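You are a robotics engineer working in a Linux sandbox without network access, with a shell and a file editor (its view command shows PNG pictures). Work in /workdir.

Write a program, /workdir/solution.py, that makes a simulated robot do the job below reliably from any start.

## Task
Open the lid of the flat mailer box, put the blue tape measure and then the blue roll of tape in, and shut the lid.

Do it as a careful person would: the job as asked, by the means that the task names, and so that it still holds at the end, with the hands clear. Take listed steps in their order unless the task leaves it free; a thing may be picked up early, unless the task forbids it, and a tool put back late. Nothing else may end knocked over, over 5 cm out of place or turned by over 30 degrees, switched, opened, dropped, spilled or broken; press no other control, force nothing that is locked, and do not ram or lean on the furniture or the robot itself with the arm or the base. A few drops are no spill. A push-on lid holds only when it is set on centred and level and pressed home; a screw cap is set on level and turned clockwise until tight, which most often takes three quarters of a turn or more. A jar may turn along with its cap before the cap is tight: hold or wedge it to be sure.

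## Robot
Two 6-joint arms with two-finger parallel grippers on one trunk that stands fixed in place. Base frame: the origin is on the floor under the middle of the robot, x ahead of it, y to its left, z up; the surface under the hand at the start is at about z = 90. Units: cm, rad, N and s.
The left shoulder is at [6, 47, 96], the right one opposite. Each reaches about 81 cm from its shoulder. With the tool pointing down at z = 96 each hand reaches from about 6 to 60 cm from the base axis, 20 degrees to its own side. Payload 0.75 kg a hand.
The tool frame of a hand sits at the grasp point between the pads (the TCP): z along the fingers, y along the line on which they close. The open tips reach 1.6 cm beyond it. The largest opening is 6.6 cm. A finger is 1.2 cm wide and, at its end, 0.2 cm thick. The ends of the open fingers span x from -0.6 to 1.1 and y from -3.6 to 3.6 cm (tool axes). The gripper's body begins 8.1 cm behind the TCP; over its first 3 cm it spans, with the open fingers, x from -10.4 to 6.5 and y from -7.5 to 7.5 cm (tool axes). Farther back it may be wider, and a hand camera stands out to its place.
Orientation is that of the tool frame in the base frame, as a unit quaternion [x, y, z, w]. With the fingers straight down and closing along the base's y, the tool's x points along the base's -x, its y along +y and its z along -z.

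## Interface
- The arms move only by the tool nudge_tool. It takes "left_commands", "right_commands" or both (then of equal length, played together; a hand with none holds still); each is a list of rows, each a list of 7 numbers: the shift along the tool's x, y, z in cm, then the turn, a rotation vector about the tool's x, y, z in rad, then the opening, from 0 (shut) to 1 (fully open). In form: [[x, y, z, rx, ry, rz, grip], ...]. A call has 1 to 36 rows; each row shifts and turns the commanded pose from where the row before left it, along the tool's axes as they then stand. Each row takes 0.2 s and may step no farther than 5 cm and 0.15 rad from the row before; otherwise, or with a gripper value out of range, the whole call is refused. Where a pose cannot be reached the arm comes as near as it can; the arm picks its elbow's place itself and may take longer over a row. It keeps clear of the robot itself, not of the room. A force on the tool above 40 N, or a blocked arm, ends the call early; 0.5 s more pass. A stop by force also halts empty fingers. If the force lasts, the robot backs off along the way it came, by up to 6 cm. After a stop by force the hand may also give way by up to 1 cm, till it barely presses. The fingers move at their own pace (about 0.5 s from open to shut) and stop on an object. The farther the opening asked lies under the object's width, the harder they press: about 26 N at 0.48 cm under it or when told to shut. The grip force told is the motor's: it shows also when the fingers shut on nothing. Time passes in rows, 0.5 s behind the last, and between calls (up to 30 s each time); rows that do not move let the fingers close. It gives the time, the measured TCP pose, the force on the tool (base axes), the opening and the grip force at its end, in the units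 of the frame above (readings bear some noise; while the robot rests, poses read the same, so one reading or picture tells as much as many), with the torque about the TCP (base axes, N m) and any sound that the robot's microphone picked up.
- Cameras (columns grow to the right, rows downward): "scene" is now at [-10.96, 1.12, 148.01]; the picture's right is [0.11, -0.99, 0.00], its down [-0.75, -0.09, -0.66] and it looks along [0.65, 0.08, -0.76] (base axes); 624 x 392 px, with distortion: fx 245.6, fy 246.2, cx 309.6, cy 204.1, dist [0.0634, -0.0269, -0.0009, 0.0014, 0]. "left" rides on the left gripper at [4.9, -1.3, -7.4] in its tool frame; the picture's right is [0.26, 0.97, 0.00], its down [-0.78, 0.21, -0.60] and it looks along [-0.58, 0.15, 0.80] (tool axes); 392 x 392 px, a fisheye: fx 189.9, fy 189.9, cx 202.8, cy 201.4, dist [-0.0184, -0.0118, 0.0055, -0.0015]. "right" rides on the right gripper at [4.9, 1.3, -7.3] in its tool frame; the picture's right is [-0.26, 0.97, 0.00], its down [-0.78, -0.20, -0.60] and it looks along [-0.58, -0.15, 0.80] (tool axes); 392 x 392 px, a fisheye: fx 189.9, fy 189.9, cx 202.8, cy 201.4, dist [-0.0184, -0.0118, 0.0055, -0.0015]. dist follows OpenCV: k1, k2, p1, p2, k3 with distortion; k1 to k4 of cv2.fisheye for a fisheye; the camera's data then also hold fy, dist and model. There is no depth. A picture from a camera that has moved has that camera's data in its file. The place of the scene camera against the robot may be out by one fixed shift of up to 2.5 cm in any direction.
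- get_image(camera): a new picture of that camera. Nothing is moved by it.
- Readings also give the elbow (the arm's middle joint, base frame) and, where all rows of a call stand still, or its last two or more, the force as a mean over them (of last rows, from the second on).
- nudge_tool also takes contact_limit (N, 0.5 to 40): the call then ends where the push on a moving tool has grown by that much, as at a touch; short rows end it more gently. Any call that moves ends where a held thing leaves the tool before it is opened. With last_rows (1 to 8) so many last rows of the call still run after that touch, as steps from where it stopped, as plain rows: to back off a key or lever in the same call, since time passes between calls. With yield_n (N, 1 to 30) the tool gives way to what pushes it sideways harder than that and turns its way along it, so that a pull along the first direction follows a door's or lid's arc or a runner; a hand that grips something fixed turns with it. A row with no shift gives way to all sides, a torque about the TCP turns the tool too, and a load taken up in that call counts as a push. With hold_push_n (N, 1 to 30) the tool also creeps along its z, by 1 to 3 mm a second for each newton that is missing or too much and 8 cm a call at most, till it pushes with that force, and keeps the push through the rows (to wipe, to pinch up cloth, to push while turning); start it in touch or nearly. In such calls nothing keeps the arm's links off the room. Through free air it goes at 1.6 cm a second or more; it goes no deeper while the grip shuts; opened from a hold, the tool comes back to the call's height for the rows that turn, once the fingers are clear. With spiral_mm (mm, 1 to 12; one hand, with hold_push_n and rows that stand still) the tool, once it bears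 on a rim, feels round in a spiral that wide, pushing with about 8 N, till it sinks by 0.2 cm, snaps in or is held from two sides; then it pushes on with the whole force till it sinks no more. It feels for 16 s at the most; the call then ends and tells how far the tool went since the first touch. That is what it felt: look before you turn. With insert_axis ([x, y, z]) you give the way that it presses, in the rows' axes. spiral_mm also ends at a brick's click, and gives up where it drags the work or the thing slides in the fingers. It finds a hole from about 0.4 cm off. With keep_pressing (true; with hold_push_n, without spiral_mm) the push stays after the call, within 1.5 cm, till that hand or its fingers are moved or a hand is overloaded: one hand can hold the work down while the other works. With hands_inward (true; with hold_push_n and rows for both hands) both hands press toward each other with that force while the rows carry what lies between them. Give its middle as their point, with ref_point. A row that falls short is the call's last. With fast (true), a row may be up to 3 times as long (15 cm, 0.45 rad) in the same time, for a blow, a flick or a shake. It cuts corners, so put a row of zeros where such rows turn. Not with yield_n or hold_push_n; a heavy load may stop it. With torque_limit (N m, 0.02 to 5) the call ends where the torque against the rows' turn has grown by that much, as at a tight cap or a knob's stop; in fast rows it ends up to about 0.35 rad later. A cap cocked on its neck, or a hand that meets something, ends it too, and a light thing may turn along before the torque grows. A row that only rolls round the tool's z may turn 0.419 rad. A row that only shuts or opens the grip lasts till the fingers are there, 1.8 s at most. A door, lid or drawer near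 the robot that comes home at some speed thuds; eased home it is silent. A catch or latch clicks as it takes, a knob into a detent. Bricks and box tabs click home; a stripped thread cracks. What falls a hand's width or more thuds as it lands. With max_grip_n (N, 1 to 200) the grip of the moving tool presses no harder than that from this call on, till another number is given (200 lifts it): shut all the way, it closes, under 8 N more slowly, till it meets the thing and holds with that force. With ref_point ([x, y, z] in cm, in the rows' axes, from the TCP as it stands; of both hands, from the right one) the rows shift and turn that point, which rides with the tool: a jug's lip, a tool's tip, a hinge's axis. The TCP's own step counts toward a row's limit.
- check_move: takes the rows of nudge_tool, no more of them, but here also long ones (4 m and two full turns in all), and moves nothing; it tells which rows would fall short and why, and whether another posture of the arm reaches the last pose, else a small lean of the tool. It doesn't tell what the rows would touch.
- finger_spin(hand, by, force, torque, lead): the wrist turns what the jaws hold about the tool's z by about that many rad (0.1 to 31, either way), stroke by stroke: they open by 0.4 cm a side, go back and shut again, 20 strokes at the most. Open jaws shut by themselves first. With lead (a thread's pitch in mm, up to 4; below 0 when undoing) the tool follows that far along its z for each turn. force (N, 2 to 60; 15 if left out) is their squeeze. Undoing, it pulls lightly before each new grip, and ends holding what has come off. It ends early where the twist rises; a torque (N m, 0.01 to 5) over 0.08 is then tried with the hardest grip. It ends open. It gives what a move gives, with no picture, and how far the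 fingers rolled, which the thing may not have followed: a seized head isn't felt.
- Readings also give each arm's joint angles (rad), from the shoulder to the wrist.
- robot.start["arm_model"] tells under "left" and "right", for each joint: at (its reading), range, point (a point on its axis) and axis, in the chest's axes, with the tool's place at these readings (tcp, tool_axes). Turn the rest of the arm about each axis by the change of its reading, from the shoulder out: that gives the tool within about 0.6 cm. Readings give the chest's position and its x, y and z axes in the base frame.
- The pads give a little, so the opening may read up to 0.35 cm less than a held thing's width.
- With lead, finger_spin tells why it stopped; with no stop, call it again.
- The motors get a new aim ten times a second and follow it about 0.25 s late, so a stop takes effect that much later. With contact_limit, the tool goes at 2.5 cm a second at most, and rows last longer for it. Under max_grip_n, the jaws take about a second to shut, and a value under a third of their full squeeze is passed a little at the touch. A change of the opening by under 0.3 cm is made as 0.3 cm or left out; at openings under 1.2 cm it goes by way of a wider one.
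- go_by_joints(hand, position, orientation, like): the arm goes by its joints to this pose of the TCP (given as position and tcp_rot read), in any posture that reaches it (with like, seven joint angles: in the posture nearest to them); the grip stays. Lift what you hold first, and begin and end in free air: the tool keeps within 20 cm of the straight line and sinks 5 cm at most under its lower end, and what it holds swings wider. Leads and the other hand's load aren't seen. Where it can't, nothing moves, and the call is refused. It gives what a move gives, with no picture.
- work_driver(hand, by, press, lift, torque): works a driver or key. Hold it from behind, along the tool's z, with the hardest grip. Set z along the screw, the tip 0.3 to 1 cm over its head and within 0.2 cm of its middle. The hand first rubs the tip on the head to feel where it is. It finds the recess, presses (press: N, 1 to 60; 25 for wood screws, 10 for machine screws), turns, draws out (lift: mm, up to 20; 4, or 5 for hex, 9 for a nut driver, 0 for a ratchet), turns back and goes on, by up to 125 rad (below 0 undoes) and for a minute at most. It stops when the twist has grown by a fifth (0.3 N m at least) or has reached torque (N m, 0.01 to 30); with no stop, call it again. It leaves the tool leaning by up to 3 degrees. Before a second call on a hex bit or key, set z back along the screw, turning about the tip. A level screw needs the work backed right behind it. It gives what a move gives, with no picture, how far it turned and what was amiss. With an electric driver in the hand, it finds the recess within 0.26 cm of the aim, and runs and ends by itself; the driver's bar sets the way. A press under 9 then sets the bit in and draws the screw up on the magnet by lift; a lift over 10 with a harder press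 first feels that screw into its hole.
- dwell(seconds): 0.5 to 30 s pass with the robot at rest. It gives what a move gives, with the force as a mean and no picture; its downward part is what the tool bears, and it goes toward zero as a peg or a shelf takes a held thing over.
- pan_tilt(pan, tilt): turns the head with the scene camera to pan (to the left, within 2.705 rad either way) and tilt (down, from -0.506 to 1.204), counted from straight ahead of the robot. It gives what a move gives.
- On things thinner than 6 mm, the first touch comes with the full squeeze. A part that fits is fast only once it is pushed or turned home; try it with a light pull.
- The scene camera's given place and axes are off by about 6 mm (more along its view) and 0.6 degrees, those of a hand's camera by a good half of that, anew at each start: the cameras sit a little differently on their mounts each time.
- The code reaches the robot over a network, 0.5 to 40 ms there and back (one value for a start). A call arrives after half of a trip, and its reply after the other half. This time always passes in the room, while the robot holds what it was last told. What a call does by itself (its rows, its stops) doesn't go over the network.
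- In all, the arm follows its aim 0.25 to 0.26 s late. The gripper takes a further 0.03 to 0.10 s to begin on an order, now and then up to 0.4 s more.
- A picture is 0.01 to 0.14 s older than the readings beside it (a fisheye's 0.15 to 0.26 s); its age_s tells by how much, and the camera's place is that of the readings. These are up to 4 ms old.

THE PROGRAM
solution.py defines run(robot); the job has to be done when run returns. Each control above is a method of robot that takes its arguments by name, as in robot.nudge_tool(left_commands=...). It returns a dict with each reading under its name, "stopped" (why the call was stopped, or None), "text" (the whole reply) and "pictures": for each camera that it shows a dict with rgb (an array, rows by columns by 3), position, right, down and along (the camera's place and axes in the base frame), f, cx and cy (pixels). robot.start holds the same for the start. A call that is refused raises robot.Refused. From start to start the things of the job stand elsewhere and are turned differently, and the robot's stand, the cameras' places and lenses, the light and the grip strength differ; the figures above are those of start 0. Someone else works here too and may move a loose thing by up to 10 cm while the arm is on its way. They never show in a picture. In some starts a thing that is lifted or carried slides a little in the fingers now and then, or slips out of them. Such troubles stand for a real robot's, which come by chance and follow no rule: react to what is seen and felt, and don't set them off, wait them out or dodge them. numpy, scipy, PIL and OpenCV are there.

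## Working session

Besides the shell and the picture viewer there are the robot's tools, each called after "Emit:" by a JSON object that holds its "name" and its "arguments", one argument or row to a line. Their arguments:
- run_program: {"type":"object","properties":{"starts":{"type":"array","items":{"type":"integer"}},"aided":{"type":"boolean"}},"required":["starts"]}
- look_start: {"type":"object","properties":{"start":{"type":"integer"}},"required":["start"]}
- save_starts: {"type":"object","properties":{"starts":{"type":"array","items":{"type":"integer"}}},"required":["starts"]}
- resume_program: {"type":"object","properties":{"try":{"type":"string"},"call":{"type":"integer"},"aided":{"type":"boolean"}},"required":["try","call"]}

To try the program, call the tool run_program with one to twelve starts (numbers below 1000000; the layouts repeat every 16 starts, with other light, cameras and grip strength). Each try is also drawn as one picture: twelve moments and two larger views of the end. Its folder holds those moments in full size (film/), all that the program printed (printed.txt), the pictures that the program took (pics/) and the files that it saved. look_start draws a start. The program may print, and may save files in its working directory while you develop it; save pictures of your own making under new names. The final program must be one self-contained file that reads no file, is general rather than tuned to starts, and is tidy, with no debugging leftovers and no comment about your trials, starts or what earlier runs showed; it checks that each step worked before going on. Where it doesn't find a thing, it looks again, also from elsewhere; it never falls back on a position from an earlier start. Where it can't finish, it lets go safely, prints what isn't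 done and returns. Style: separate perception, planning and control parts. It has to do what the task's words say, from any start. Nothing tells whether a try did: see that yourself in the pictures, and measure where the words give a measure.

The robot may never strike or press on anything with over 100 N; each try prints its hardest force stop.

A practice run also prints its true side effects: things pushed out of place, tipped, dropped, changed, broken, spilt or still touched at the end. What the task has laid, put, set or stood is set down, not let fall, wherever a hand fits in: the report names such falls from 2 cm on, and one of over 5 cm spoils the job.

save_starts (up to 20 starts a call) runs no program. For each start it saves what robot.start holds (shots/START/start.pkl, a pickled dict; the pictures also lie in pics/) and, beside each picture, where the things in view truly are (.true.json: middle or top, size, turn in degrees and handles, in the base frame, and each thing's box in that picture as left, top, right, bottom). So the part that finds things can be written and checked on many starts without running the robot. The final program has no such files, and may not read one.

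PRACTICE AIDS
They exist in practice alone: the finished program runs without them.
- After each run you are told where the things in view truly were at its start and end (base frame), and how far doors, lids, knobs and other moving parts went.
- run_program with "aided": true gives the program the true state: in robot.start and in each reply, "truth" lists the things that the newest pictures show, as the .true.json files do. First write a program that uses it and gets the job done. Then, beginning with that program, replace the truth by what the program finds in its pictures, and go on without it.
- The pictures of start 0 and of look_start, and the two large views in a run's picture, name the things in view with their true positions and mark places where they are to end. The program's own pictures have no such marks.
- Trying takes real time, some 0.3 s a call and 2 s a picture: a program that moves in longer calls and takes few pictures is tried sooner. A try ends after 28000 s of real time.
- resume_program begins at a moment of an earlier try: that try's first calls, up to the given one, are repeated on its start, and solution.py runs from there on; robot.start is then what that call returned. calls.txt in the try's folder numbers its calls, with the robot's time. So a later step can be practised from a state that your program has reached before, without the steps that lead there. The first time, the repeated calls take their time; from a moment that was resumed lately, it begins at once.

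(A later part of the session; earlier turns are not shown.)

```bash
cd /workdir; cat src/a_head.py src/b_models.py
```

```text
"""Open the flat mailer box, put the tape measure and then the roll of tape in, and shut it.

The box has no wall at one end. A hand slides its open fingers round the lid's edge there, like a
fork, and swings the lid. If the other hand does the packing, the first one keeps the lid up;
otherwise it lays the lid right back and takes it up again afterwards.

Parts: geometry, models, perception, planning, control, the job.
Lengths are in cm, angles in rad; a pose is a 4 x 4 matrix, and most functions take stacks of them.
"""
import itertools
from dataclasses import dataclass, field, replace

import cv2
import numpy as np
from scipy import ndimage, optimize
from scipy.spatial.transform import Rotation

# ======================================================================================
# Geometry
# ======================================================================================

X, Y, Z = np.eye(3)
DEG = np.pi / 180


def shift(x=0.0, y=0.0, z=0.0):
    """Pose that only translates."""
    offset = np.stack(np.broadcast_arrays(x, y, z), -1)
    pose = np.tile(np.eye(4), offset.shape[:-1] + (1, 1))
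    pose[..., :3, 3] = offset
    return pose


def twist(vector):
    """Pose that only rotates, by a rotation vector."""
    vector = np.asarray(vector, float)
    pose = np.tile(np.eye(4), vector.shape[:-1] + (1, 1))
    matrices = Rotation.from_rotvec(vector.reshape(-1, 3)).as_matrix()
    pose[..., :3, :3] = matrices.reshape(vector.shape[:-1] + (3, 3))
    return pose


def turn(axis, angle):
    return twist(np.multiply.outer(angle, axis))


def rotation_vector(pose):
    return Rotation.from_matrix(pose[..., :3, :3]).as_rotvec()


def origin(pose):
    return pose[..., :3, 3]


def transform(pose, points):
    """Points (n, 3) given in the pose's frame, as (..., n, 3) in the outer frame."""
    return points @ np.swapaxes(pose[..., :3, :3], -1, -2) + pose[..., None, :3, 3]


def to_local(pose, points):
    return (points - origin(pose)) @ pose[:3, :3]


def length(vectors):
    return np.linalg.norm(vectors, axis=-1)


def unit(vectors):
    return vectors / np.maximum(length(vectors), 1e-9)[..., None]


def dot(a, b):
    return np.sum(a * b, -1)


def wrap(angle):
    return (angle + np.pi) % (2 * np.pi) - np.pi


def ramp(values, zero, one):
    """0 at zero, 1 at one, and no more or less beyond them."""
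    return np.clip((values - zero) / (one - zero), 0, 1)


def grid(*axes):
    """All combinations of the values, as one flat array for each axis."""
    return [a.ravel() for a in np.meshgrid(*axes, indexing="ij")]


DOWN = turn(Y, np.pi)


@dataclass
class Block:
    """A cuboid that spans low..high in the frame of its pose."""
    pose: np.ndarray
    low: tuple
    high: tuple

    def distance(self, points):
        local = to_local(self.pose, points)
        beyond = np.maximum(np.array(self.low) - local, local - np.array(self.high))
        return length(np.maximum(beyond, 0)) + np.minimum(beyond.max(-1), 0)

    def corners(self):
        return transform(self.pose, np.array(list(itertools.product(*zip(self.low, self.high)))))


class Trouble(Exception):
    """A step cannot be done."""


# ======================================================================================
# Models of the box, the things and the hand
# ======================================================================================

BENCH_Z, BENCH_FRONT, LEFT_HANDS_LIMIT = 90.0, 20.0, -30.0
HALF_DEPTH, HALF_LENGTH, WALL_HEIGHT, CARD = 14.5, 21.0, 8.8, 0.4
FLAP_LENGTH, FLAP_ANGLE = 7.0, 43 * DEG
LID_STOP = 150 * DEG

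# What a surface looks like. DARK is black or blue, a HOLE is anything but blue.
NOTHING, BROWN, WHITE, WOOD, DARK, BLUE, HOLE, BLACK_PART, BLUE_PART = range(9)


def cuboid(xs, ys, zs):
    return np.column_stack(grid(xs, ys, zs)).astype(float)


@dataclass
class Box:
    """The mailer box. Its x runs from the hinge to the front wall, its y to the open end."""
    x: float
    y: float
    heading: float
    lid: float = 0.0
    z: float = BENCH_Z

    def pose(self):
        return shift(self.x, self.y, self.z) @ turn(Z, self.heading)

    def lid_pose(self, angle):
        """The lid's frame: x from the hinge to the free edge, z out of its outer face."""
        return self.pose() @ shift(-HALF_DEPTH, 0, WALL_HEIGHT + CARD / 2) @ turn(Y, -angle)

    def lid_block(self, half_thickness=CARD / 2):
        return Block(self.lid_pose(self.lid), (0, -HALF_LENGTH, -half_thickness),
                     (2 * HALF_DEPTH, HALF_LENGTH, half_thickness))

    def flap_block(self):
        root = shift(0.3 - HALF_DEPTH, HALF_LENGTH - 0.3) @ turn(Z, FLAP_ANGLE)
        return Block(self.pose() @ root, (0, -CARD / 2, 0.5), (FLAP_LENGTH, CARD / 2, WALL_HEIGHT))

    def wall_blocks(self):
        """Hinge wall, front wall and the closed end."""
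        d, l, h, pose = HALF_DEPTH, HALF_LENGTH, WALL_HEIGHT, self.pose()
        return [Block(pose, (-d, -l, 0), (CARD - d, l, h)), Block(pose, (d - CARD, -l, 0), (d, l, h)),
                Block(pose, (-d, -l, 0), (d, CARD - l, h))]

    def depth_inside(self, points):
        """How far points lie inside the outline of the box, seen from above."""
        local = np.abs(to_local(self.pose(), points))
        return np.minimum(HALF_DEPTH - local[..., 0], HALF_LENGTH - local[..., 1])

    def holds(self, thing):
        return self.depth_inside(thing.middle()) > 1.5

    def is_near(self, other):
        return (np.hypot(self.x - other.x, self.y - other.y) < 2.5 and abs(self.heading - other.heading) < 6 * DEG
                and abs(self.lid - other.lid) < 10 * DEG)

    def patches(self, eye):
        """Convex patches (points, look) as an eye above the box sees them, from back to front."""
        pose = self.pose()
        x, y, _ = to_local(pose, eye)
        walls = list(zip(self.wall_blocks(), (x < -HALF_DEPTH, x > HALF_DEPTH, y < -HALF_LENGTH), (WHITE, WHITE, BROWN)))
        floor = cuboid((-HALF_DEPTH, HALF_DEPTH), (-HALF_LENGTH, HALF_LENGTH), (CARD,))
        return ([(transform(pose, floor), WHITE)]
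                + [(wall.corners(), lining) for wall, from_outside, lining in walls if not from_outside]
                + [(self.flap_block().corners(), WHITE)]
                + [(wall.corners(), BROWN) for wall, from_outside, _ in walls if from_outside]
                + [(self.lid_block().corners(), BROWN)])


@dataclass(frozen=True, eq=False)
class Shape:
    """A thing in one way of resting: what it looks like, and how it is to be gripped."""
    name: str
    faces: tuple          # (points, look, normal) from back to front; with a normal, seen from that side only
    hull: np.ndarray
    yaws: np.ndarray      # the yaws at which it looks different
    least_blue: float     # square cm of blue that show from any side
    width: float          # between the fingers
    grip_yaws: tuple
    grip_shifts: tuple    # of the fingers from its middle
    grip_middle: float    # the y midway between the places that they press on
    tip_height: float     # of the fingertips over its foot
    run_in: float         # the fingers come down this far short of their place, and slide in from there
    openings: tuple

    @property
    def height(self):
        return self.hull[:, 2].max()


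def arc(radius, count, end=2 * np.pi):
    angles = np.linspace(0, end, count, endpoint=end < 2 * np.pi)
    return radius * np.column_stack([np.cos(angles), np.sin(angles)])


def prism(outline, *levels):
    return np.array([(x, y, z) for z in levels for x, y in outline])


def placed(faces, pose):
    return tuple((transform(pose, points), look, None if normal is None else pose[:3, :3] @ normal)
                 for points, look, normal in faces)


def roll_body(pose):
    """Faces and hull of the roll: a blue ring round a card core."""
    hull = prism(arc(2.75, 16), -0.95, 0.95)
    holes = [(prism(arc(1.9, 16), 0.95 * side), HOLE, side * Z) for side in (-1, 1)]
    return placed([(hull, BLUE_PART, None), *holes], pose), transform(pose, hull)


def measure_body(pose):
    """Faces and hull of the tape measure: a black D with blue side discs and, on either shoulder, a blue button."""
    outline = np.vstack([arc(3.5, 11, np.pi) - (0, 0.2), [(-3.5, -3.35), (3.5, -3.35)]])
    disc, label = (arc(radius, 12) + (0, 0.1) for radius in (2.8, 1.7))
    back, front = [(prism(disc, -1.7, 1.7), BLUE_PART, None)], []
    for side in (-1, 1):
        shoulder = shift(0, -0.2) @ turn(Z, side * 42 * DEG) @ turn(X, -np.pi / 2)
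        button = transform(shoulder, prism(arc(0.75, 8), 3.4, 3.95))
        back.append((button, BLUE_PART, None))
        front += [(button, BLUE_PART, shoulder[:3, 2]), (prism(disc, 1.4 * side, 1.7 * side), BLUE_PART, side * Z),
                  (prism(label, 1.7 * side), NOTHING, side * Z)]
    faces = back + [(prism(outline, -1.4, 1.4), BLACK_PART, None)] + front
    return placed(faces, pose), transform(pose, prism(outline, -1.65, 1.65))


EIGHTHS = np.arange(-4, 4) * np.pi / 8
ROLL = Shape("roll of tape", *roll_body(shift(z=0.95)), yaws=np.zeros(1), least_blue=2.0, width=5.5,
             grip_yaws=np.arange(24) * 15 * DEG, grip_shifts=(0.0,), grip_middle=0, tip_height=0.45, run_in=2.2, openings=(6.6,))
MEASURE = Shape("tape measure", *measure_body(shift(z=3.35) @ turn(X, np.pi / 2)), yaws=EIGHTHS, least_blue=0.4,
                width=3.25, grip_yaws=(0, np.pi), grip_shifts=(0, -1, 1), grip_middle=0, tip_height=3.1, run_in=0, openings=(6.6, 5.4))
MEASURE_LYING = Shape("tape measure", *measure_body(shift(z=1.65)), yaws=2 * EIGHTHS, least_blue=2.5,
                      width=6.0, grip_yaws=(0, np.pi), grip_shifts=(-2.6,), grip_middle=-0.45, tip_height=0.6, run_in=1.8, openings=(6.6,))
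SHAPES = (MEASURE, MEASURE_LYING, ROLL)


@dataclass
class Thing:
    shape: Shape
    x: float
    y: float
    yaw: float = 0.0
    z: float = BENCH_Z

    @classmethod
    def at(cls, shape, pose):
        return cls(shape, pose[0, 3], pose[1, 3], np.arctan2(pose[1, 0], pose[0, 0]), pose[2, 3])

    def pose(self):
        return shift(self.x, self.y, self.z) @ turn(Z, self.yaw)

    def middle(self):
        return np.array([self.x, self.y, self.z + self.shape.height / 2])

    def block(self):
        return Block(self.pose(), self.shape.hull.min(0), self.shape.hull.max(0))

    def is_near(self, other):
        return (self.shape is other.shape and np.hypot(self.x - other.x, self.y - other.y) < 1.6
                and abs(wrap(self.yaw - other.yaw)) < 15 * DEG)

    def patches(self, eye):
        return [(points, look) for points, look, normal in placed(self.shape.faces, self.pose())
                if normal is None or dot(normal, eye - points[0]) > 0]


FULL_OPENING, TIP_REACH, TIP_HALF_WIDTH, PAD_MIDDLE = 6.6, 1.6, 0.85, 0.25
FINGER_SECTIONS = ((1.25, 0.5, 0.35), (0.2, 0.75, 0.45), (-1.3, 1.0, 0.65), (-3.0, 1.25, 0.9),
                   (-5.0, 1.55, 1.2), (-7.0, 1.5, 1.3))
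BODY_BALLS = np.array([(x, y, -9.7, 1.8) for x in (-0.8, 1.1) for y in (-6, -3, 0, 3, 6)]
                      + [(5.2, y, -7.9, 1.4) for y in (-1.3, 1.3)]
                      + [(-8.7, 0, -11.3, 3.1), (-5, 0, -12, 2.2), (3.3, 0, -9, 1.6),
                         (0, 0, -13.5, 3.2), (0, 0, -17, 3.5)])


def finger_balls(opening):
    """Balls (x, y, z, radius) in the tool frame that cover both fingers."""
    return np.array([(PAD_MIDDLE + k * spread, side * (opening / 2 + radius), z, radius)
                     for z, spread, radius in FINGER_SECTIONS for k in (-1, 0, 1) for side in (-1, 1)])


def hand_balls(opening):
    return np.vstack([finger_balls(opening), BODY_BALLS])


def placed_balls(pose, balls):
    return np.column_stack([transform(pose, balls[:, :3]), balls[:, 3]])


@dataclass
class Fingertips:
    pose: np.ndarray
    opening: float

    def patches(self, eye):
        def section(side, z, half_width, thickness):
            return cuboid((PAD_MIDDLE - half_width, PAD_MIDDLE + half_width),
                          (side * self.opening / 2, side * (self.opening / 2 + thickness)), (z,))

        return [(transform(self.pose, np.vstack([section(side, TIP_REACH, 0.3, 0.15), section(side, -2.5, 1.6, 1.4)])), DARK)
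                for side in (-1, 1)]
```

```bash
cd /workdir; cat src/d_plan.py
```

```text
# ======================================================================================
# Planning
# ======================================================================================

ARM_RADIUS = 4.0
NO_WAY = 1000.0


def shortfall(value, wanted):
    """Cost of having less of a margin than wanted: 0 when there is enough, 1 when there is none."""
    return np.maximum(1 - value / wanted, 0) ** 2


class Arm:
    """Elbow-up inverse kinematics of one arm, to judge poses by."""

    def __init__(self, side, start):
        model = start["arm_model"][side]
        points = np.array(model["point"]) + start["chest position"]
        self.shoulder = points[1]
        upper, fore = points[3] - points[1], points[5] - points[3]
        self.upper, self.fore = length(upper), length(fore)
        self.hand = length(np.array(model["tcp"]) - model["point"][5])
        self.limits = np.array(model["range"])[[1, 3, 4, 5, 6]]
        self.shoulder_zero = model["at"][1] + np.arctan2(upper[2], upper[0])
        self.elbow_zero = model["at"][3] - np.arccos(dot(unit(upper), unit(fore)))

    def posture(self, poses):
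        """Elbow, wrist, and the angles of the five joints after the first."""
        pointing = poses[..., :3, 2]
        wrist = origin(poses) - self.hand * pointing
        span = wrist - self.shoulder
        outward = unit(span * (1, 1, 0))
        reach = length(span)
        cosine = (self.upper ** 2 + reach ** 2 - self.fore ** 2) / (2 * self.upper * reach)
        rise = np.arcsin(span[..., 2] / reach) + np.arccos(np.clip(cosine, -1, 1))
        upper = outward * np.cos(rise)[..., None] + Z * np.sin(rise)[..., None]
        elbow = self.shoulder + self.upper * upper
        fore = unit(wrist - elbow)
        elbow_axis, wrist_axis = np.cross(Z, outward), unit(np.cross(fore, pointing))

        def angle_about(axis, a, b):
            return np.arctan2(dot(np.cross(a, b), axis), dot(a, b))

        joints = np.stack([self.shoulder_zero - rise, self.elbow_zero + angle_about(elbow_axis, upper, fore),
                           angle_about(fore, elbow_axis, wrist_axis), angle_about(wrist_axis, fore, pointing),
                           angle_about(pointing, wrist_axis, poses[..., :3, 1])], -1)
        return elbow, wrist, joints

    def strain(self, poses):
        """Cost of poses near the end of the reach, a joint's limit or a singular posture."""
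        _, wrist, joints = self.posture(poses)
        span = wrist - self.shoulder
        to_limit = np.minimum(joints - self.limits[:, 0], self.limits[:, 1] - joints)
        margins = np.stack([(self.upper + self.fore - 0.6 - length(span)) / 3.0,
                            (length(span[..., :2]) - 9) / 10.0,
                            (span[..., 0] + 3) / 8.0,
                            (joints[..., 3] - 0.25) / 0.35,
                            (to_limit[..., [0, 1, 3]].min(-1) - 0.04) / 0.2,
                            (to_limit[..., [2, 4]].min(-1) - 0.2) / 0.6], -1)
        return 3 * shortfall(margins, 1).sum(-1) + NO_WAY * (margins.min(-1) < 0)

    def link_points(self, poses):
        """Points along the forearm and the upper arm."""
        elbow, wrist, _ = self.posture(poses)
        steps = np.linspace(0, 1, 6)[:, None]
        return np.concatenate([wrist[..., None, :] + steps * (elbow - wrist)[..., None, :],
                               elbow[..., None, :] + steps[1:4] * (self.shoulder - elbow)[..., None, :]], -2)


@dataclass
class Room:
    """What a hand has to keep clear of: known blocks, and other clutter (anything with a distance)."""
    blocks: list
    clutter: object

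    def distance(self, points):
        return np.min([solid.distance(points) for solid in self.blocks + [self.clutter]], 0)

    def clearance(self, poses, balls):
        return (self.distance(transform(poses, balls[:, :3])) - balls[:, 3]).min(-1)

    def rate(self, arm, poses, balls):
        """The arm's strain at each pose, and the clearance of the arm and of these balls round the tool."""
        strain, clearance = arm.strain(poses), np.full(len(poses), 4.0)
        fit = strain < NO_WAY
        if fit.any():
            links = arm.link_points(poses[fit])
            link_room = np.minimum(self.distance(links), links[..., 2] - BENCH_Z).min(-1) - ARM_RADIUS
            clearance[fit] = np.min([self.clearance(poses[fit], balls), link_room, over_bench(poses[fit], BODY_BALLS)], 0)
        return strain, clearance

    def cost(self, arm, poses, balls):
        strain, clearance = self.rate(arm, poses, balls)
        return strain + crowding(clearance)


def over_bench(poses, balls):
    return (transform(poses, balls[:, :3])[..., 2] - balls[:, 3]).min(-1) - BENCH_Z


def crowding(clearance):
    return 2 * shortfall(clearance, 4.0) + 20 * shortfall(clearance, 1.8)


def between(start, end, long_way=False):
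    """Poses on a straight line; the lean from straight down and the yaw change evenly along it."""
    def lean_and_yaw(pose):
        pointing = pose[:3, 2]
        lean = unit(np.cross(-Z, pointing)) * np.arccos(np.clip(-pointing[2], -1, 1))
        level = twist(-lean) @ pose @ DOWN
        return lean, np.arctan2(level[1, 0], level[0, 0])

    (lean0, yaw0), (lean1, yaw1) = lean_and_yaw(start), lean_and_yaw(end)
    swing = wrap(yaw1 - yaw0)
    if long_way:
        swing -= np.sign(swing) * 2 * np.pi
    way = origin(end) - origin(start)
    count = int(max(length(way) / 1.5, (abs(swing) + length(lean1 - lean0)) / 0.1)) + 1
    part = np.arange(1, count + 1) / count
    return (shift(*(origin(start) + part[:, None] * way).T) @ twist(lean0 + part[:, None] * (lean1 - lean0))
            @ turn(Z, yaw0 + part * swing) @ DOWN)


def best_heights(arm, room, route, balls):
    """The cheapest way to follow a route while going up and down as needed, and its cost.

    The arm sags on its way, so every cm of clearance counts, up to five or so.
    """
    ends = route[[0, -1], 2, 3]
    levels = np.unique(np.append(np.arange(ends.min(), BENCH_Z + 35), ends))
    first, last = np.searchsorted(levels, ends)
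    poses = shift(z=levels - route[:, 2, 3:]) @ route[:, None]
    strain, clearance = room.rate(arm, poses.reshape(-1, 4, 4), balls)
    clearance = np.minimum(clearance, over_bench(poses, balls).ravel())
    costs = (0.03 + 0.15 * strain + 0.1 * np.exp(np.minimum((4 - clearance) / 0.8, 7))).reshape(len(route), -1)
    total, trail = np.where(np.arange(len(levels)) == first, 0, np.inf), []
    for cost in costs:
        summed = np.cumsum(cost) - cost / 2
        ways = total + np.abs(summed[:, None] - summed) + (cost[:, None] + cost) / 2
        trail.append(ways.argmin(1))
        total = ways.min(1)
    path, level = [], last
    for column, entries in zip(poses[::-1], trail[::-1]):
        path += [column[k] for k in dict.fromkeys((level, entries[level]))]
        level = entries[level]
    return total[last], np.array(path[::-1])


def plan_travel(arm, room, start, goal, balls):
    """A free path from start to goal: straight, with the wrist going either way round, or by a point aside."""
    routes = [between(start, goal), between(start, goal, long_way=True)]
    for x, y in itertools.product((27, 36), (14, 28, 42)):
        aside = shift(x, np.sign(arm.shoulder[1]) * y, BENCH_Z + 20) @ DOWN
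        routes.append(np.concatenate([between(start, aside), between(aside, goal)]))
    cost, path = min((best_heights(arm, room, np.concatenate([[start], route]), balls) for route in routes),
                     key=lambda way: way[0])
    if cost > NO_WAY:
        raise Trouble("there is no free way for the arm")
    return path[1:]


# ---- the lid ----

FORK_DEPTH, FORK_STANDOFF = 3.2, 7.5


def fork_pose(box, lid_angle, radius, flip, pitch, slant):
    """Tool pose with the lid's edge midway between the open fingers.

    pitch tips the fingers out of the lid's plane, slant turns them within it.
    """
    tip = TIP_REACH * np.cos(slant)
    inward = FORK_DEPTH - tip * np.cos(pitch) + FULL_OPENING / 2 * np.abs(np.sin(pitch))
    above = tip * np.sin(pitch) - FORK_DEPTH * np.tan(pitch) / 2
    return (box.lid_pose(lid_angle) @ shift(radius, HALF_LENGTH - inward, above)
            @ turn(X, pitch) @ turn(Z, slant) @ turn(X, np.pi / 2) @ turn(Z, flip))


def backed_off(pose):
    return pose @ shift(z=-FORK_STANDOFF)


@dataclass
class Swing:
    """How the fork stands on the lid at each angle of a swing."""
    angles: np.ndarray
    radius: float
    flip: float
    pitches: np.ndarray
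    slants: np.ndarray

    def poses(self, box, angles):
        order = np.argsort(self.angles)
        pitch, slant = (np.interp(angles, self.angles[order], values[order]) for values in (self.pitches, self.slants))
        return fork_pose(box, angles, self.radius, self.flip, pitch, slant)


def plan_swing(arm, room, box, end_angle, leave_at_end):
    """The cheapest way to fork the lid where it is and to swing it to end_angle."""
    angles = np.linspace(box.lid, end_angle, int(abs(end_angle - box.lid) / (13 * DEG)) + 2)
    pitch, slant = grid(np.arange(-30, 36, 7.2) * DEG, np.arange(-40, 51, 10) * DEG)
    change = np.hypot(pitch[:, None] - pitch, slant[:, None] - slant)
    change = np.where(change < 13 * DEG, 10 * change ** 2, NO_WAY)
    balls = hand_balls(FULL_OPENING)
    best_cost, best = NO_WAY, None
    for radius, flip in itertools.product((18, 20.5, 23), (0, np.pi)):
        total, trail = None, []
        for angle in angles:
            poses = fork_pose(box, angle, radius, flip, pitch, slant)
            lid = replace(box, lid=angle).lid_block(half_thickness=2.0)
            body_room = (lid.distance(transform(poses, BODY_BALLS[:, :3])) - BODY_BALLS[:, 3]).min(-1)
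            cost = room.cost(arm, poses, balls) + crowding(body_room + 1) + 2 * pitch ** 2 + 0.5 * slant ** 2
            if angle == angles[0] or (angle == angles[-1] and leave_at_end):
                cost = 2 * cost + room.cost(arm, backed_off(poses), balls)
            if total is None:
                total = cost
            else:
                trail.append(np.argmin(total + change, 1))
                total = cost + np.min(total + change, 1)
        cost = total.min() + 0.05 * (23 - radius) ** 2
        if cost < best_cost:
            picks = [total.argmin()]
            for back in reversed(trail):
                picks.insert(0, back[picks[0]])
            best_cost, best = cost, Swing(angles, radius, flip, pitch[picks], slant[picks])
    if best is None:
        raise Trouble("the lid is out of reach")
    return best


# ---- places to show the hand and to look from ----

def leaning(points, heading, lean):
    """Tool poses that point down and forward along the heading, with the hand's camera at the back."""
    return shift(*np.moveaxis(points, -1, 0)) @ turn(Z, heading) @ turn(Y, -lean) @ DOWN


def heading_from(arm, points):
    outward = points - arm.shoulder
    return np.arctan2(outward[..., 1], outward[..., 0])


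def plan_show(arm, room, box, eye):
    """Poses over the shut lid in which the eye sees both fingertips against it; one for each of some places."""
    x, y, skew, lean = grid(np.arange(-10, 11, 4.0), np.arange(-16, 17, 4.0), np.arange(-30, 61, 15) * DEG, LEANS)
    on_lid = transform(box.pose(), np.column_stack([x, y, np.full(len(x), WALL_HEIGHT)]))
    sight = unit(eye - on_lid)
    points = on_lid + sight * 7.5 / sight[:, 2:]
    poses = leaning(points, heading_from(arm, points) + skew, lean)
    body = transform(poses, BODY_BALLS[:, :3]) - points[:, None]
    in_line = length(np.cross(body, sight[:, None])) - BODY_BALLS[:, 3]
    cost = (room.cost(arm, poses, hand_balls(FULL_OPENING)) + 10 * shortfall(in_line.min(1), 3.0)
            + 3 * dot(poses[:, :3, 1], sight) ** 2 + 3 * dot(poses[:, :3, 2], sight) ** 2
            + 4 * shortfall(box.depth_inside(on_lid), 9.0))
    best = [np.argmin(cost + NO_WAY * (y != row)) for row in np.unique(y)]
    return [poses[index] for index in sorted(best, key=cost.item)[:3] if cost[index] < NO_WAY]


def plan_look(arm, room, point):
    """A pose from which the hand's camera looks down at a point on the bench, or None."""
    back, height, skew, lean = grid((0, 4, 8), (16, 20, 24), np.arange(-60, 61, 20) * DEG, LEANS[:4])
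    heading = heading_from(arm, point) + skew
    ahead = np.column_stack([np.cos(heading), np.sin(heading), 0 * heading])
    poses = leaning(point * (1, 1, 0) - (back + 18 * np.tan(lean))[:, None] * ahead + (BENCH_Z + height)[:, None] * Z, heading, lean)
    cost = room.cost(arm, poses, hand_balls(FULL_OPENING)) + lean_cost(lean) + 0.1 * np.abs(back - 4) + 0.05 * height + 0.3 * skew ** 2
    return poses[cost.argmin()] if cost.min() < 20 else None


def search_points(box):
    """Places to look at for a thing that is missing: in the box, and round about beside it."""
    return [np.array([box.x + ahead, box.y + aside, BENCH_Z]) for aside in (32, 10, -10, 48) for ahead in (-6, 8)]


# ---- the things ----

LEANS = np.array([0, 10, 20, 28, 36, 44]) * DEG
HOVER, OVER, BESIDE, AROUND, GRIPPING = range(5)


def grip_pose(shape, yaw, along, lean):
    """Tool pose in a thing's frame; the hand leans back about the line on which the fingers close."""
    height = shape.tip_height + 0.6 * np.cos(lean) + TIP_HALF_WIDTH * np.abs(np.sin(lean))
    return (shift(y=shape.grip_middle) @ turn(Z, yaw) @ shift(along, 0, height) @ turn(Y, -lean) @ DOWN
            @ shift(-PAD_MIDDLE, 0, 0.6 - TIP_REACH))


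def grip_stations(shape, yaw, along, lean):
    """The tool's poses on its way to a grip: HOVER, just OVER the thing, down BESIDE it, AROUND it, GRIPPING."""
    gripping, short = (grip_pose(shape, yaw, along - back, lean) for back in (0, shape.run_in))
    over = shift(z=shape.height - shape.tip_height + 1.3) @ short
    return np.array([shift(z=1.5) @ over @ shift(z=-3.5), over, shift(z=0.6) @ short, shift(z=0.6) @ gripping, gripping])


def lean_cost(lean):
    return 4 * lean ** 2


def release_opening(shape):
    return min(shape.width + 2.0, FULL_OPENING)


def load_balls(shape, in_thing):
    """Balls in the tool frame that cover a held thing."""
    points = shape.hull[::2] - unit(shape.hull[::2] - shape.hull.mean(0)) * 0.8
    return np.column_stack([to_local(in_thing, points), np.ones(len(points))])


def worst_cost(arm, room, pose_sets, balls):
    """For alternatives that each pass through one pose of each set, the cost of their worst pose."""
    cost = room.cost(arm, pose_sets[0], balls)
    for poses in pose_sets[1:]:
        fit = cost < NO_WAY
        cost[fit] = np.maximum(cost[fit], room.cost(arm, poses[fit], balls))
    return cost


@dataclass
class Grip:
    stations: np.ndarray
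    opening: float
    cost: float

    @property
    def in_thing(self):
        return self.stations[GRIPPING]


def plan_grip(arm, room, thing, lean):
    shape = thing.shape
    yaw, along = grid(shape.grip_yaws, shape.grip_shifts)
    stations = grip_stations(shape, yaw, along, lean)
    poses = thing.pose() @ stations
    wrist_roll = arm.posture(poses[GRIPPING])[2][:, 4]
    grips = []
    for opening in shape.openings:
        cost = (worst_cost(arm, room, [*poses, shift(z=5) @ poses[GRIPPING]], hand_balls(opening))
                + np.abs(along - shape.grip_shifts[0]) + (FULL_OPENING - opening) + 0.2 * wrist_roll ** 2 + lean_cost(lean))
        grips.append(Grip(stations[:, cost.argmin()], opening, cost.min()))
    return min(grips, key=lambda grip: grip.cost)


def drop_options(arm, room, box, shape, in_thing, count):
    """Good poses in the box for a thing that is held so, and their costs."""
    balls = hand_balls(release_opening(shape))
    held_heading = np.arctan2(-in_thing[0, 1], in_thing[1, 1])

    def rate(options, rises):
        across, along, skew = options.T
        spots = transform(box.pose(), np.column_stack([across, along, np.full(len(along), CARD)]))
        places = shift(*spots.T) @ turn(Z, heading_from(arm, spots) + skew - held_heading)
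        cost = worst_cost(arm, room, [shift(z=rise) @ places @ in_thing for rise in rises], balls)
        gap = room.distance(transform(places, shape.hull[::2])).min(-1)
        return places, cost + crowding(1.3 * gap) + 0.3 * skew ** 2 + 6 * shortfall(HALF_LENGTH - along, 12.0)

    options = np.column_stack(grid(np.arange(-10, 10.1, 2.0), np.arange(-16, 14.1, 2.0), np.arange(-45, 46, 15) * DEG))
    options = options[np.argsort(rate(options, [0])[1])[:count]]
    steps = np.column_stack(grid((-0.7, 0, 0.7), (-0.7, 0, 0.7), np.array([-5, 0, 5]) * DEG))
    places, cost = rate((options[:, None] + steps).reshape(-1, 3), [0, 5, 10])
    best = cost.reshape(count, -1).argmin(1) + len(steps) * np.arange(count)
    return places[best], cost[best]


def hindrance(arm, room, box, later_shape):
    """A function that tells how much harder a thing's place in the box makes it to put in a later one."""
    balls = np.vstack([hand_balls(FULL_OPENING), (0, 0, 0, later_shape.width / 2 - 0.5)])
    tools, costs = [], []
    for lean in LEANS:
        in_thing = grip_pose(later_shape, 0, 0, lean)
        places, cost = drop_options(arm, room, box, later_shape, in_thing, 40)
        tools.append(places @ in_thing)
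        costs.append(cost + lean_cost(lean))
    costs = np.concatenate(costs)
    best = np.argsort(costs)[:150]
    centres = transform(np.concatenate(tools)[best], balls[:, :3])

    def extra_cost(block):
        return np.min(costs[best] + crowding((block.distance(centres) - balls[:, 3]).min(-1))) - costs.min()

    return extra_cost


def plan_drop(arm, room, box, shape, in_thing, extra_cost=None):
    """The best pose in the box for a thing that is held so, and its cost."""
    places, cost = drop_options(arm, room, box, shape, in_thing, 90 if extra_cost else 20)
    if extra_cost:
        cost += [extra_cost(Block(place, shape.hull.min(0), shape.hull.max(0))) for place in places]
    return places[cost.argmin()], cost.min()


def plan_transfer(arm, room, box, thing, extra_cost):
    """A grip that suits both the place where the thing is and a place in the box."""
    grips = [plan_grip(arm, room, thing, lean) for lean in LEANS]
    costs = [grip.cost + plan_drop(arm, room, box, thing.shape, grip.in_thing, extra_cost)[1] for grip in grips]
    if min(costs) >= NO_WAY:
        raise Trouble(f"the {thing.shape.name} cannot be reached and brought into the box")
    return grips[int(np.argmin(costs))]
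```

```bash
cd /workdir; cat src/e_control.py src/f_job.py
```

```text
# ======================================================================================
# Control
# ======================================================================================

MAX_ROWS = 36
GRIP_FORCE = 22.0


class Link:
    """The robot together with its latest readings."""

    def __init__(self, robot):
        self.robot = robot
        self.start = robot.start
        self.readings = dict(robot.start)

    def call(self, control, **arguments):
        try:
            reply = getattr(self.robot, control)(**arguments)
        except self.robot.Refused as refusal:
            raise Trouble(f"{control} was refused: {refusal}") from refusal
        self.readings.update(reply)
        return reply

    def picture(self, camera):
        return self.call("get_image", camera=camera)["pictures"][camera]


class Hand:
    """Moves one hand along poses given in the base frame."""

    def __init__(self, link, side):
        self.link, self.side = link, side
        self.arm = Arm(side, link.start)
        self.home = self.aim = self.pose()
        self.trim = np.zeros(3)
        self.opening = FULL_OPENING

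    def reading(self, name):
        return np.array(self.link.readings[f"{self.side}_{name}"])

    def pose(self):
        pose = shift(*self.reading("position"))
        pose[:3, :3] = Rotation.from_quat(self.reading("tcp_rot")).as_matrix()
        return pose

    def width(self):
        return float(self.reading("width"))

    def balls(self):
        """Balls that cover the hand and the arm where they are now."""
        pose = self.pose()
        joints = [origin(pose @ shift(z=-self.arm.hand)), self.reading("elbow"), self.arm.shoulder]
        links = np.vstack([np.linspace(a, b, 10) for a, b in zip(joints, joints[1:])])
        return np.vstack([placed_balls(pose, hand_balls(self.width())), np.column_stack([links, np.full(len(links), ARM_RADIUS)])])

    def play(self, rows, **options):
        commands = [[*map(float, row), self.opening / FULL_OPENING] for row in rows]
        return self.link.call("nudge_tool", **{f"{self.side}_commands": commands}, **options)

    def follow(self, path, step=2.5, **options):
        """Goes through the poses at up to step cm a row. Returns why it was stopped, or None."""
        rows, aims = [], []
        aim = self.aim
        for pose in shift(*self.trim) @ np.reshape(path, (-1, 4, 4)):
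            change = np.linalg.inv(aim) @ pose
            spin = rotation_vector(change)
            count = int(max(length(origin(change)) / step, length(spin) / 0.13)) + 1
            for k in range(count):
                move = twist(-spin * k / count)[:3, :3] @ origin(change) / count
                rows.append([*move, *spin / count])
                aim = aim @ shift(*move) @ twist(spin / count)
                aims.append(aim)
        for first in range(0, len(rows), MAX_ROWS):
            batch = rows[first:first + MAX_ROWS]
            reply = self.play(batch, **options)
            self.aim = aims[first + len(batch) - 1]
            why = reply["stopped"] or ("out of reach" if "out of reach" in reply["text"] else None)
            if why:
                self.aim, self.trim = self.pose(), np.zeros(3)
                return why
        return None

    def move(self, path, **options):
        why = self.follow(path, **options)
        if why:
            raise Trouble(f"the {self.side} hand was stopped: {why}")

    def goal(self):
        """Where the hand was last told to be."""
        return shift(*-self.trim) @ self.aim

    def rise(self, by):
        self.move(shift(z=by) @ self.goal(), step=1.2)

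    def travel(self, room, goal, load=np.empty((0, 4))):
        """Goes to the goal by a free way; load are the balls round a thing in the hand."""
        if np.allclose(goal, self.goal(), atol=0.01):
            return
        balls = np.vstack([hand_balls(max(self.width(), self.opening)), load])
        path = plan_travel(self.arm, room, self.goal(), goal, balls)
        self.trim = np.zeros(3)
        self.move(path)

    def settle(self, goal, tolerance=0.3, weights=(1, 1, 1)):
        """Goes to a goal nearby and takes out what the soft joints leave of the way."""
        self.move(goal, step=1.5)
        for _ in range(3):
            error = (origin(goal) - origin(self.pose())) * weights
            if length(error) < tolerance:
                break
            self.trim = np.clip(self.trim + 0.8 * error, -2, 2)
            self.move(goal, step=1.5)

    def lower(self, goal):
        """Goes down till it meets something, and returns whether it got to the goal. A first stop may be mere friction."""
        return any(self.follow(goal, step=0.4, contact_limit=limit) is None for limit in (15, 22))

    def touch_down(self, goal):
        """Lowers a held thing till the hand no longer follows; in the force reading, friction hides so light a touch."""
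        self.follow(shift(z=0.9) @ goal, step=0.4)
        for rise in (0.2, -0.5, -1.2, -1.9):
            height = self.pose()[2, 3]
            if self.follow(shift(z=rise) @ goal, step=0.4) or height - self.pose()[2, 3] < 0.25:
                return

    def set_fingers(self, opening, **options):
        self.opening = opening
        self.play([np.zeros(6)], **options)

    def holds(self, shape):
        return self.opening == 0 and abs(self.width() - shape.width) < 0.9


# ======================================================================================
# The job
# ======================================================================================

ORDER = (MEASURE.name, ROLL.name)
HEAD_POSES = ((0.0, 0.8), (0.4, 0.8), (-0.4, 0.8), (0.0, 1.05))
LID_HELD, LID_OPEN, LID_SHUT = 107 * DEG, 85 * DEG, 4 * DEG
OUT_OF_THE_WAY = shift(20, -88, 113) @ turn(Z, -70 * DEG) @ DOWN


class Watch:
    """Takes the pictures, and keeps up to date what is known of the bench."""

    def __init__(self, link, hands):
        self.link, self.hands = link, hands
        self.offset, self.wood = np.zeros(3), {}
        self.box = self.overview = self.clutter = None
        self.things, self.in_overview, self.packed = {}, [], set()

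    def wanted(self):
        return [name for name in ORDER if name not in self.packed]

    def view(self, camera):
        picture = self.link.picture(camera)
        if camera not in self.wood:
            self.wood[camera] = wood_colour(picture["rgb"])
        return View(picture, self.wood[camera], self.offset if camera == "scene" else 0)

    def scene_view(self):
        view = self.view("scene")
        for hand in self.hands:
            view.hide(hand.balls())
        return view

    def hand_view(self, hand):
        self.link.call("dwell", seconds=0.5)
        view = self.view(hand.side)
        view.hide(placed_balls(hand.pose(), finger_balls(hand.width())))
        view.cover([self.things[name] for name in self.packed])
        return view

    def turn_head(self, pan, tilt):
        self.link.call("pan_tilt", pan=pan, tilt=tilt)

    def find_box(self):
        for head_pose in HEAD_POSES:
            self.turn_head(*head_pose)
            box = find_shut_box(self.scene_view())
            if box:
                self.offset[2] += BENCH_Z - box.z
                self.box = replace(box, z=BENCH_Z)
                return
        raise Trouble("the box is not to be seen")

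    def calibrate(self, hand):
        """Corrects the scene camera's place by the fingertips that are shown to it. Returns whether it saw them."""
        error = camera_error(self.view("scene"), hand.pose(), hand.width())
        if error is not None:
            self.offset -= error
            self.box = replace(self.box, x=self.box.x - error[0], y=self.box.y - error[1])
        return error is not None

    def follow_box(self):
        for _ in range(2):
            box = track_box(self.scene_view(), self.box)
            if box:
                self.box = box
                return box
        raise Trouble("lost sight of the box")

    def survey(self):
        """Looks over the bench for the things that are still to pack, and for what else stands there."""
        view = self.overview = self.scene_view()
        self.things = {name: self.things[name] for name in self.packed}
        view.cover(self.things.values(), margin=5)
        self.in_overview = [sighting.thing for sighting in find_things(view, self.wanted()).values()]
        self.note(self.in_overview)

    def note(self, things):
        self.things.update({thing.shape.name: thing for thing in things})
        self.clutter = Clutter(clutter_heights(self.overview, self.box, [*self.in_overview, *self.things.values()]))

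    def look_round(self, hand):
        """Notes the wanted things that the hand's camera shows."""
        self.note([sighting.thing for sighting in find_things(self.hand_view(hand), self.wanted()).values()])

    def look_closely(self, hand, expected):
        """The thing as the hand's camera shows it, where it is expected or elsewhere."""
        name = expected.shape.name
        view = self.hand_view(hand)
        sightings = [fit_thing(view, expected), find_things(view, self.wanted()).get(name)]
        likely = [sighting for sighting in sightings if sighting and sighting.likely()]
        if not likely:
            raise Trouble(f"the {name} is not where it was")
        thing = max(likely, key=lambda sighting: sighting.score * (1.3 if sighting.thing.is_near(expected) else 1)).thing
        self.note([thing])
        return thing

    def room(self, without=None, lid=True):
        """What is in a hand's way. Card behind the box looks like the bench, so that place is kept clear of anyway."""
        box = self.box
        blocks = box.wall_blocks() + [box.flap_block()] + ([box.lid_block()] if lid else [])
        blocks.append(Block(shift(box.x, box.y, BENCH_Z), (20, -30, 0), (100, 25, 20)))
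        return Room(blocks + [thing.block() for name, thing in self.things.items() if name != without], self.clutter)


class LidWork:
    """Opens and shuts the lid with the hand that is next to the box's open end."""

    def __init__(self, watch, hand, keeps_hold):
        self.watch, self.hand, self.keeps_hold = watch, hand, keeps_hold
        self.swing = None
        self.angle = 0.0

    def fork(self, end_angle, leave_at_end):
        """Slides the open fingers round the lid's edge."""
        watch, hand = self.watch, self.hand
        watch.follow_box()
        for _ in range(3):
            box = watch.box
            swing = plan_swing(hand.arm, watch.room(lid=False), box, end_angle, leave_at_end)
            hand.travel(watch.room(), backed_off(swing.poses(box, box.lid)))
            if watch.follow_box().is_near(box):
                self.swing, self.angle = swing, watch.box.lid
                hand.settle(backed_off(self.fork_pose()), 0.5)
                hand.settle(self.fork_pose(), 0.5)
                return
        raise Trouble("the box does not stay where it is")

    def fork_pose(self):
        return self.swing.poses(self.watch.box, self.angle)

    def swing_to(self, end_angle):
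        """Takes the lid along in stages, and follows the box if it slides."""
        angles = np.linspace(self.angle, end_angle, int(abs(end_angle - self.angle) / (3.5 * DEG)) + 2)[1:]
        for stage in np.array_split(angles, len(angles) // 9 + 1):
            self.hand.move(self.swing.poses(self.watch.box, stage))
            self.angle = stage[-1]
            if abs(self.watch.follow_box().lid - self.angle) > 25 * DEG:
                raise Trouble("the lid did not come along")

    def leave(self):
        if self.swing:
            self.swing = None
            self.hand.move(backed_off(self.hand.goal()), step=1.5)

    def bring_to(self, end_angle, leave_at_end, is_there):
        for _ in range(3):
            try:
                if not self.swing:
                    self.fork(end_angle, leave_at_end)
                self.swing_to(end_angle)
                if leave_at_end:
                    self.leave()
                if is_there(self.watch.follow_box().lid):
                    return
            except Trouble as trouble:
                print(f"Trying the lid again: {trouble}.")
            self.leave()
        raise Trouble("the lid does not stay where it is put")

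    def open(self):
        self.bring_to(LID_HELD if self.keeps_hold else LID_STOP, not self.keeps_hold, lambda angle: angle > LID_OPEN)

    def shut(self):
        self.bring_to(0.0, True, lambda angle: angle < LID_SHUT)


class Packing:
    """Takes things from the bench and sets them down in the open box."""

    def __init__(self, watch, hand):
        self.watch, self.hand = watch, hand
        self.has_slipped = False

    def pack(self, name):
        """A thing that slips out is taken up again and set down, even if it has landed in the box."""
        for _ in range(8):
            try:
                thing = self.locate(name)
                if self.has_slipped or not self.watch.box.holds(thing):
                    self.has_slipped = False
                    thing = self.transfer(name)
                if self.watch.box.holds(thing):
                    self.watch.packed.add(name)
                    return
            except Trouble as trouble:
                print(f"Trying the {name} again: {trouble}.")
                self.withdraw()
        raise Trouble(f"the {name} could not be put in")

    def locate(self, name):
        """Looks for a thing with the scene camera, then from above with the hand's."""
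        watch, hand = self.watch, self.hand
        last_places = [watch.things[name].middle()] if name in watch.things else []
        last_places.append(origin(hand.pose()))
        hand.travel(watch.room(), hand.home)
        watch.follow_box()
        watch.survey()
        for point in last_places + search_points(watch.box):
            if name in watch.things:
                break
            pose = plan_look(hand.arm, watch.room(), point)
            if pose is not None:
                hand.travel(watch.room(), pose)
                watch.look_round(hand)
        if name not in watch.things:
            raise Trouble(f"the {name} is not to be seen")
        return watch.things[name]

    def transfer(self, name):
        """Brings a thing into the box, and returns it as it is seen afterwards."""
        watch, hand = self.watch, self.hand
        room = watch.room(without=name)
        extra_cost = hindrance(hand.arm, room, watch.box, ROLL) if name != ROLL.name else None
        grip = self.reach_for(name, extra_cost)
        thing = watch.things[name]
        self.grasp(thing, grip)
        try:
            place = self.set_down_in_box(thing.shape, grip, extra_cost)
        except Trouble:
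            self.has_slipped = not hand.holds(thing.shape)
            if not self.has_slipped:
                self.set_down(thing.shape, grip, thing.pose())
            raise
        hand.set_fingers(release_opening(thing.shape))
        hand.rise(10)
        return watch.look_closely(hand, Thing.at(thing.shape, place))

    def reach_for(self, name, extra_cost):
        """Brings the open fingers down beside a thing, with two looks at it on the way. Returns the grip."""
        watch, hand = self.watch, self.hand
        for _ in range(4):
            planned = watch.things[name]
            grip = plan_transfer(hand.arm, watch.room(without=name), watch.box, planned, extra_cost)
            hand.opening = grip.opening
            hand.travel(watch.room(), planned.pose() @ grip.stations[HOVER])
            thing = watch.look_closely(hand, planned)
            if thing.is_near(planned):
                hand.settle(thing.pose() @ grip.stations[OVER], 0.4)
                thing = watch.look_closely(hand, thing)
            if thing.is_near(planned):
                hand.settle(thing.pose() @ grip.stations[OVER], 0.25)
                if not hand.lower(thing.pose() @ grip.stations[BESIDE]):
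                    raise Trouble("the fingers met something on their way down")
                return grip
        raise Trouble(f"the {name} does not stay where it is")

    def grasp(self, thing, grip):
        hand, stations = self.hand, thing.pose() @ grip.stations
        if thing.shape.run_in:
            hand.settle(stations[BESIDE], 0.4)
            hand.move(stations[AROUND], step=0.75)
        hand.settle(stations[GRIPPING], 0.25)
        hand.set_fingers(0, max_grip_n=GRIP_FORCE)
        if not hand.holds(thing.shape):
            raise Trouble(f"the fingers closed to {hand.width():.1f} cm")

    def set_down_in_box(self, shape, grip, extra_cost):
        """Returns the place. If the hand comes to rest too high, it looks at the box again and tries once more."""
        watch, hand = self.watch, self.hand
        for _ in range(2):
            watch.follow_box()
            place, _ = plan_drop(hand.arm, watch.room(without=shape.name), watch.box, shape, grip.in_thing, extra_cost)
            if self.set_down(shape, grip, place) < 1.6:
                break
        return place

    def set_down(self, shape, grip, place):
        """Carries the held thing to a place and lowers it. Returns how far above it the hand came to rest."""
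        hand, goal = self.hand, place @ grip.in_thing
        hand.rise(2.5)
        hand.travel(self.watch.room(without=shape.name), shift(z=3) @ goal, load_balls(shape, grip.in_thing))
        hand.settle(shift(z=3) @ goal, 0.4, weights=(1, 1, 0))
        hand.touch_down(goal)
        if not hand.holds(shape):
            raise Trouble(f"the {shape.name} is no longer in the fingers")
        return hand.pose()[2, 3] - goal[2, 3]

    def withdraw(self):
        """Opens the fingers and takes the hand straight up, clear of the things."""
        self.hand.set_fingers(FULL_OPENING)
        self.hand.follow(shift(z=max(BENCH_Z + 13 - self.hand.pose()[2, 3], 0)) @ self.hand.goal(), step=1.2)


class Job:
    def __init__(self, robot):
        link = Link(robot)
        self.left, self.right = Hand(link, "left"), Hand(link, "right")
        self.watch = Watch(link, (self.left, self.right))
        self.packing = Packing(self.watch, self.left)
        self.lid = None

    def steps(self):
        return [("find the box", self.prepare), ("open the lid", lambda: self.lid.open()),
                *[(f"put the {name} in", lambda name=name: self.packing.pack(name)) for name in ORDER],
                ("shut the lid", self.shut)]

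    def prepare(self):
        """Finds the box, squares the scene camera with the hands and shares out the work."""
        watch, left = self.watch, self.left
        watch.find_box()
        watch.survey()
        for pose in plan_show(left.arm, watch.room(), watch.box, watch.overview.eye):
            left.travel(watch.room(), pose)
            if watch.calibrate(left):
                break
        else:
            raise Trouble("the scene camera does not show the fingertips")
        left.travel(watch.room(), left.home)
        watch.follow_box()
        watch.survey()
        if np.cos(watch.box.heading) > 0:
            self.right.move(between(self.right.goal(), OUT_OF_THE_WAY))
            self.lid = LidWork(watch, left, keeps_hold=False)
        else:
            self.lid = LidWork(watch, self.right, keeps_hold=True)

    def shut(self):
        self.left.set_fingers(FULL_OPENING)
        self.left.travel(self.watch.room(), self.left.home)
        self.lid.shut()

    def stand_clear(self):
        """Lowers the lid if a hand still keeps it up, and takes the hands away."""
        if self.lid and self.lid.swing:
            self.shut()
        if self.lid:
            for hand in (self.left, self.lid.hand):
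                hand.travel(self.watch.room(), hand.home)


def run(robot):
    job = Job(robot)
    steps = job.steps()
    try:
        while steps:
            steps[0][1]()
            steps.pop(0)
        print("Done: both things are in the box, and its lid is shut.")
    except Trouble as trouble:
        print(f"Stopped, as {trouble}. Not done: {', '.join(name for name, _ in steps)}.")
    try:
        job.stand_clear()
    except Trouble as trouble:
        print(f"The hands stay where they are, as {trouble}.")
```

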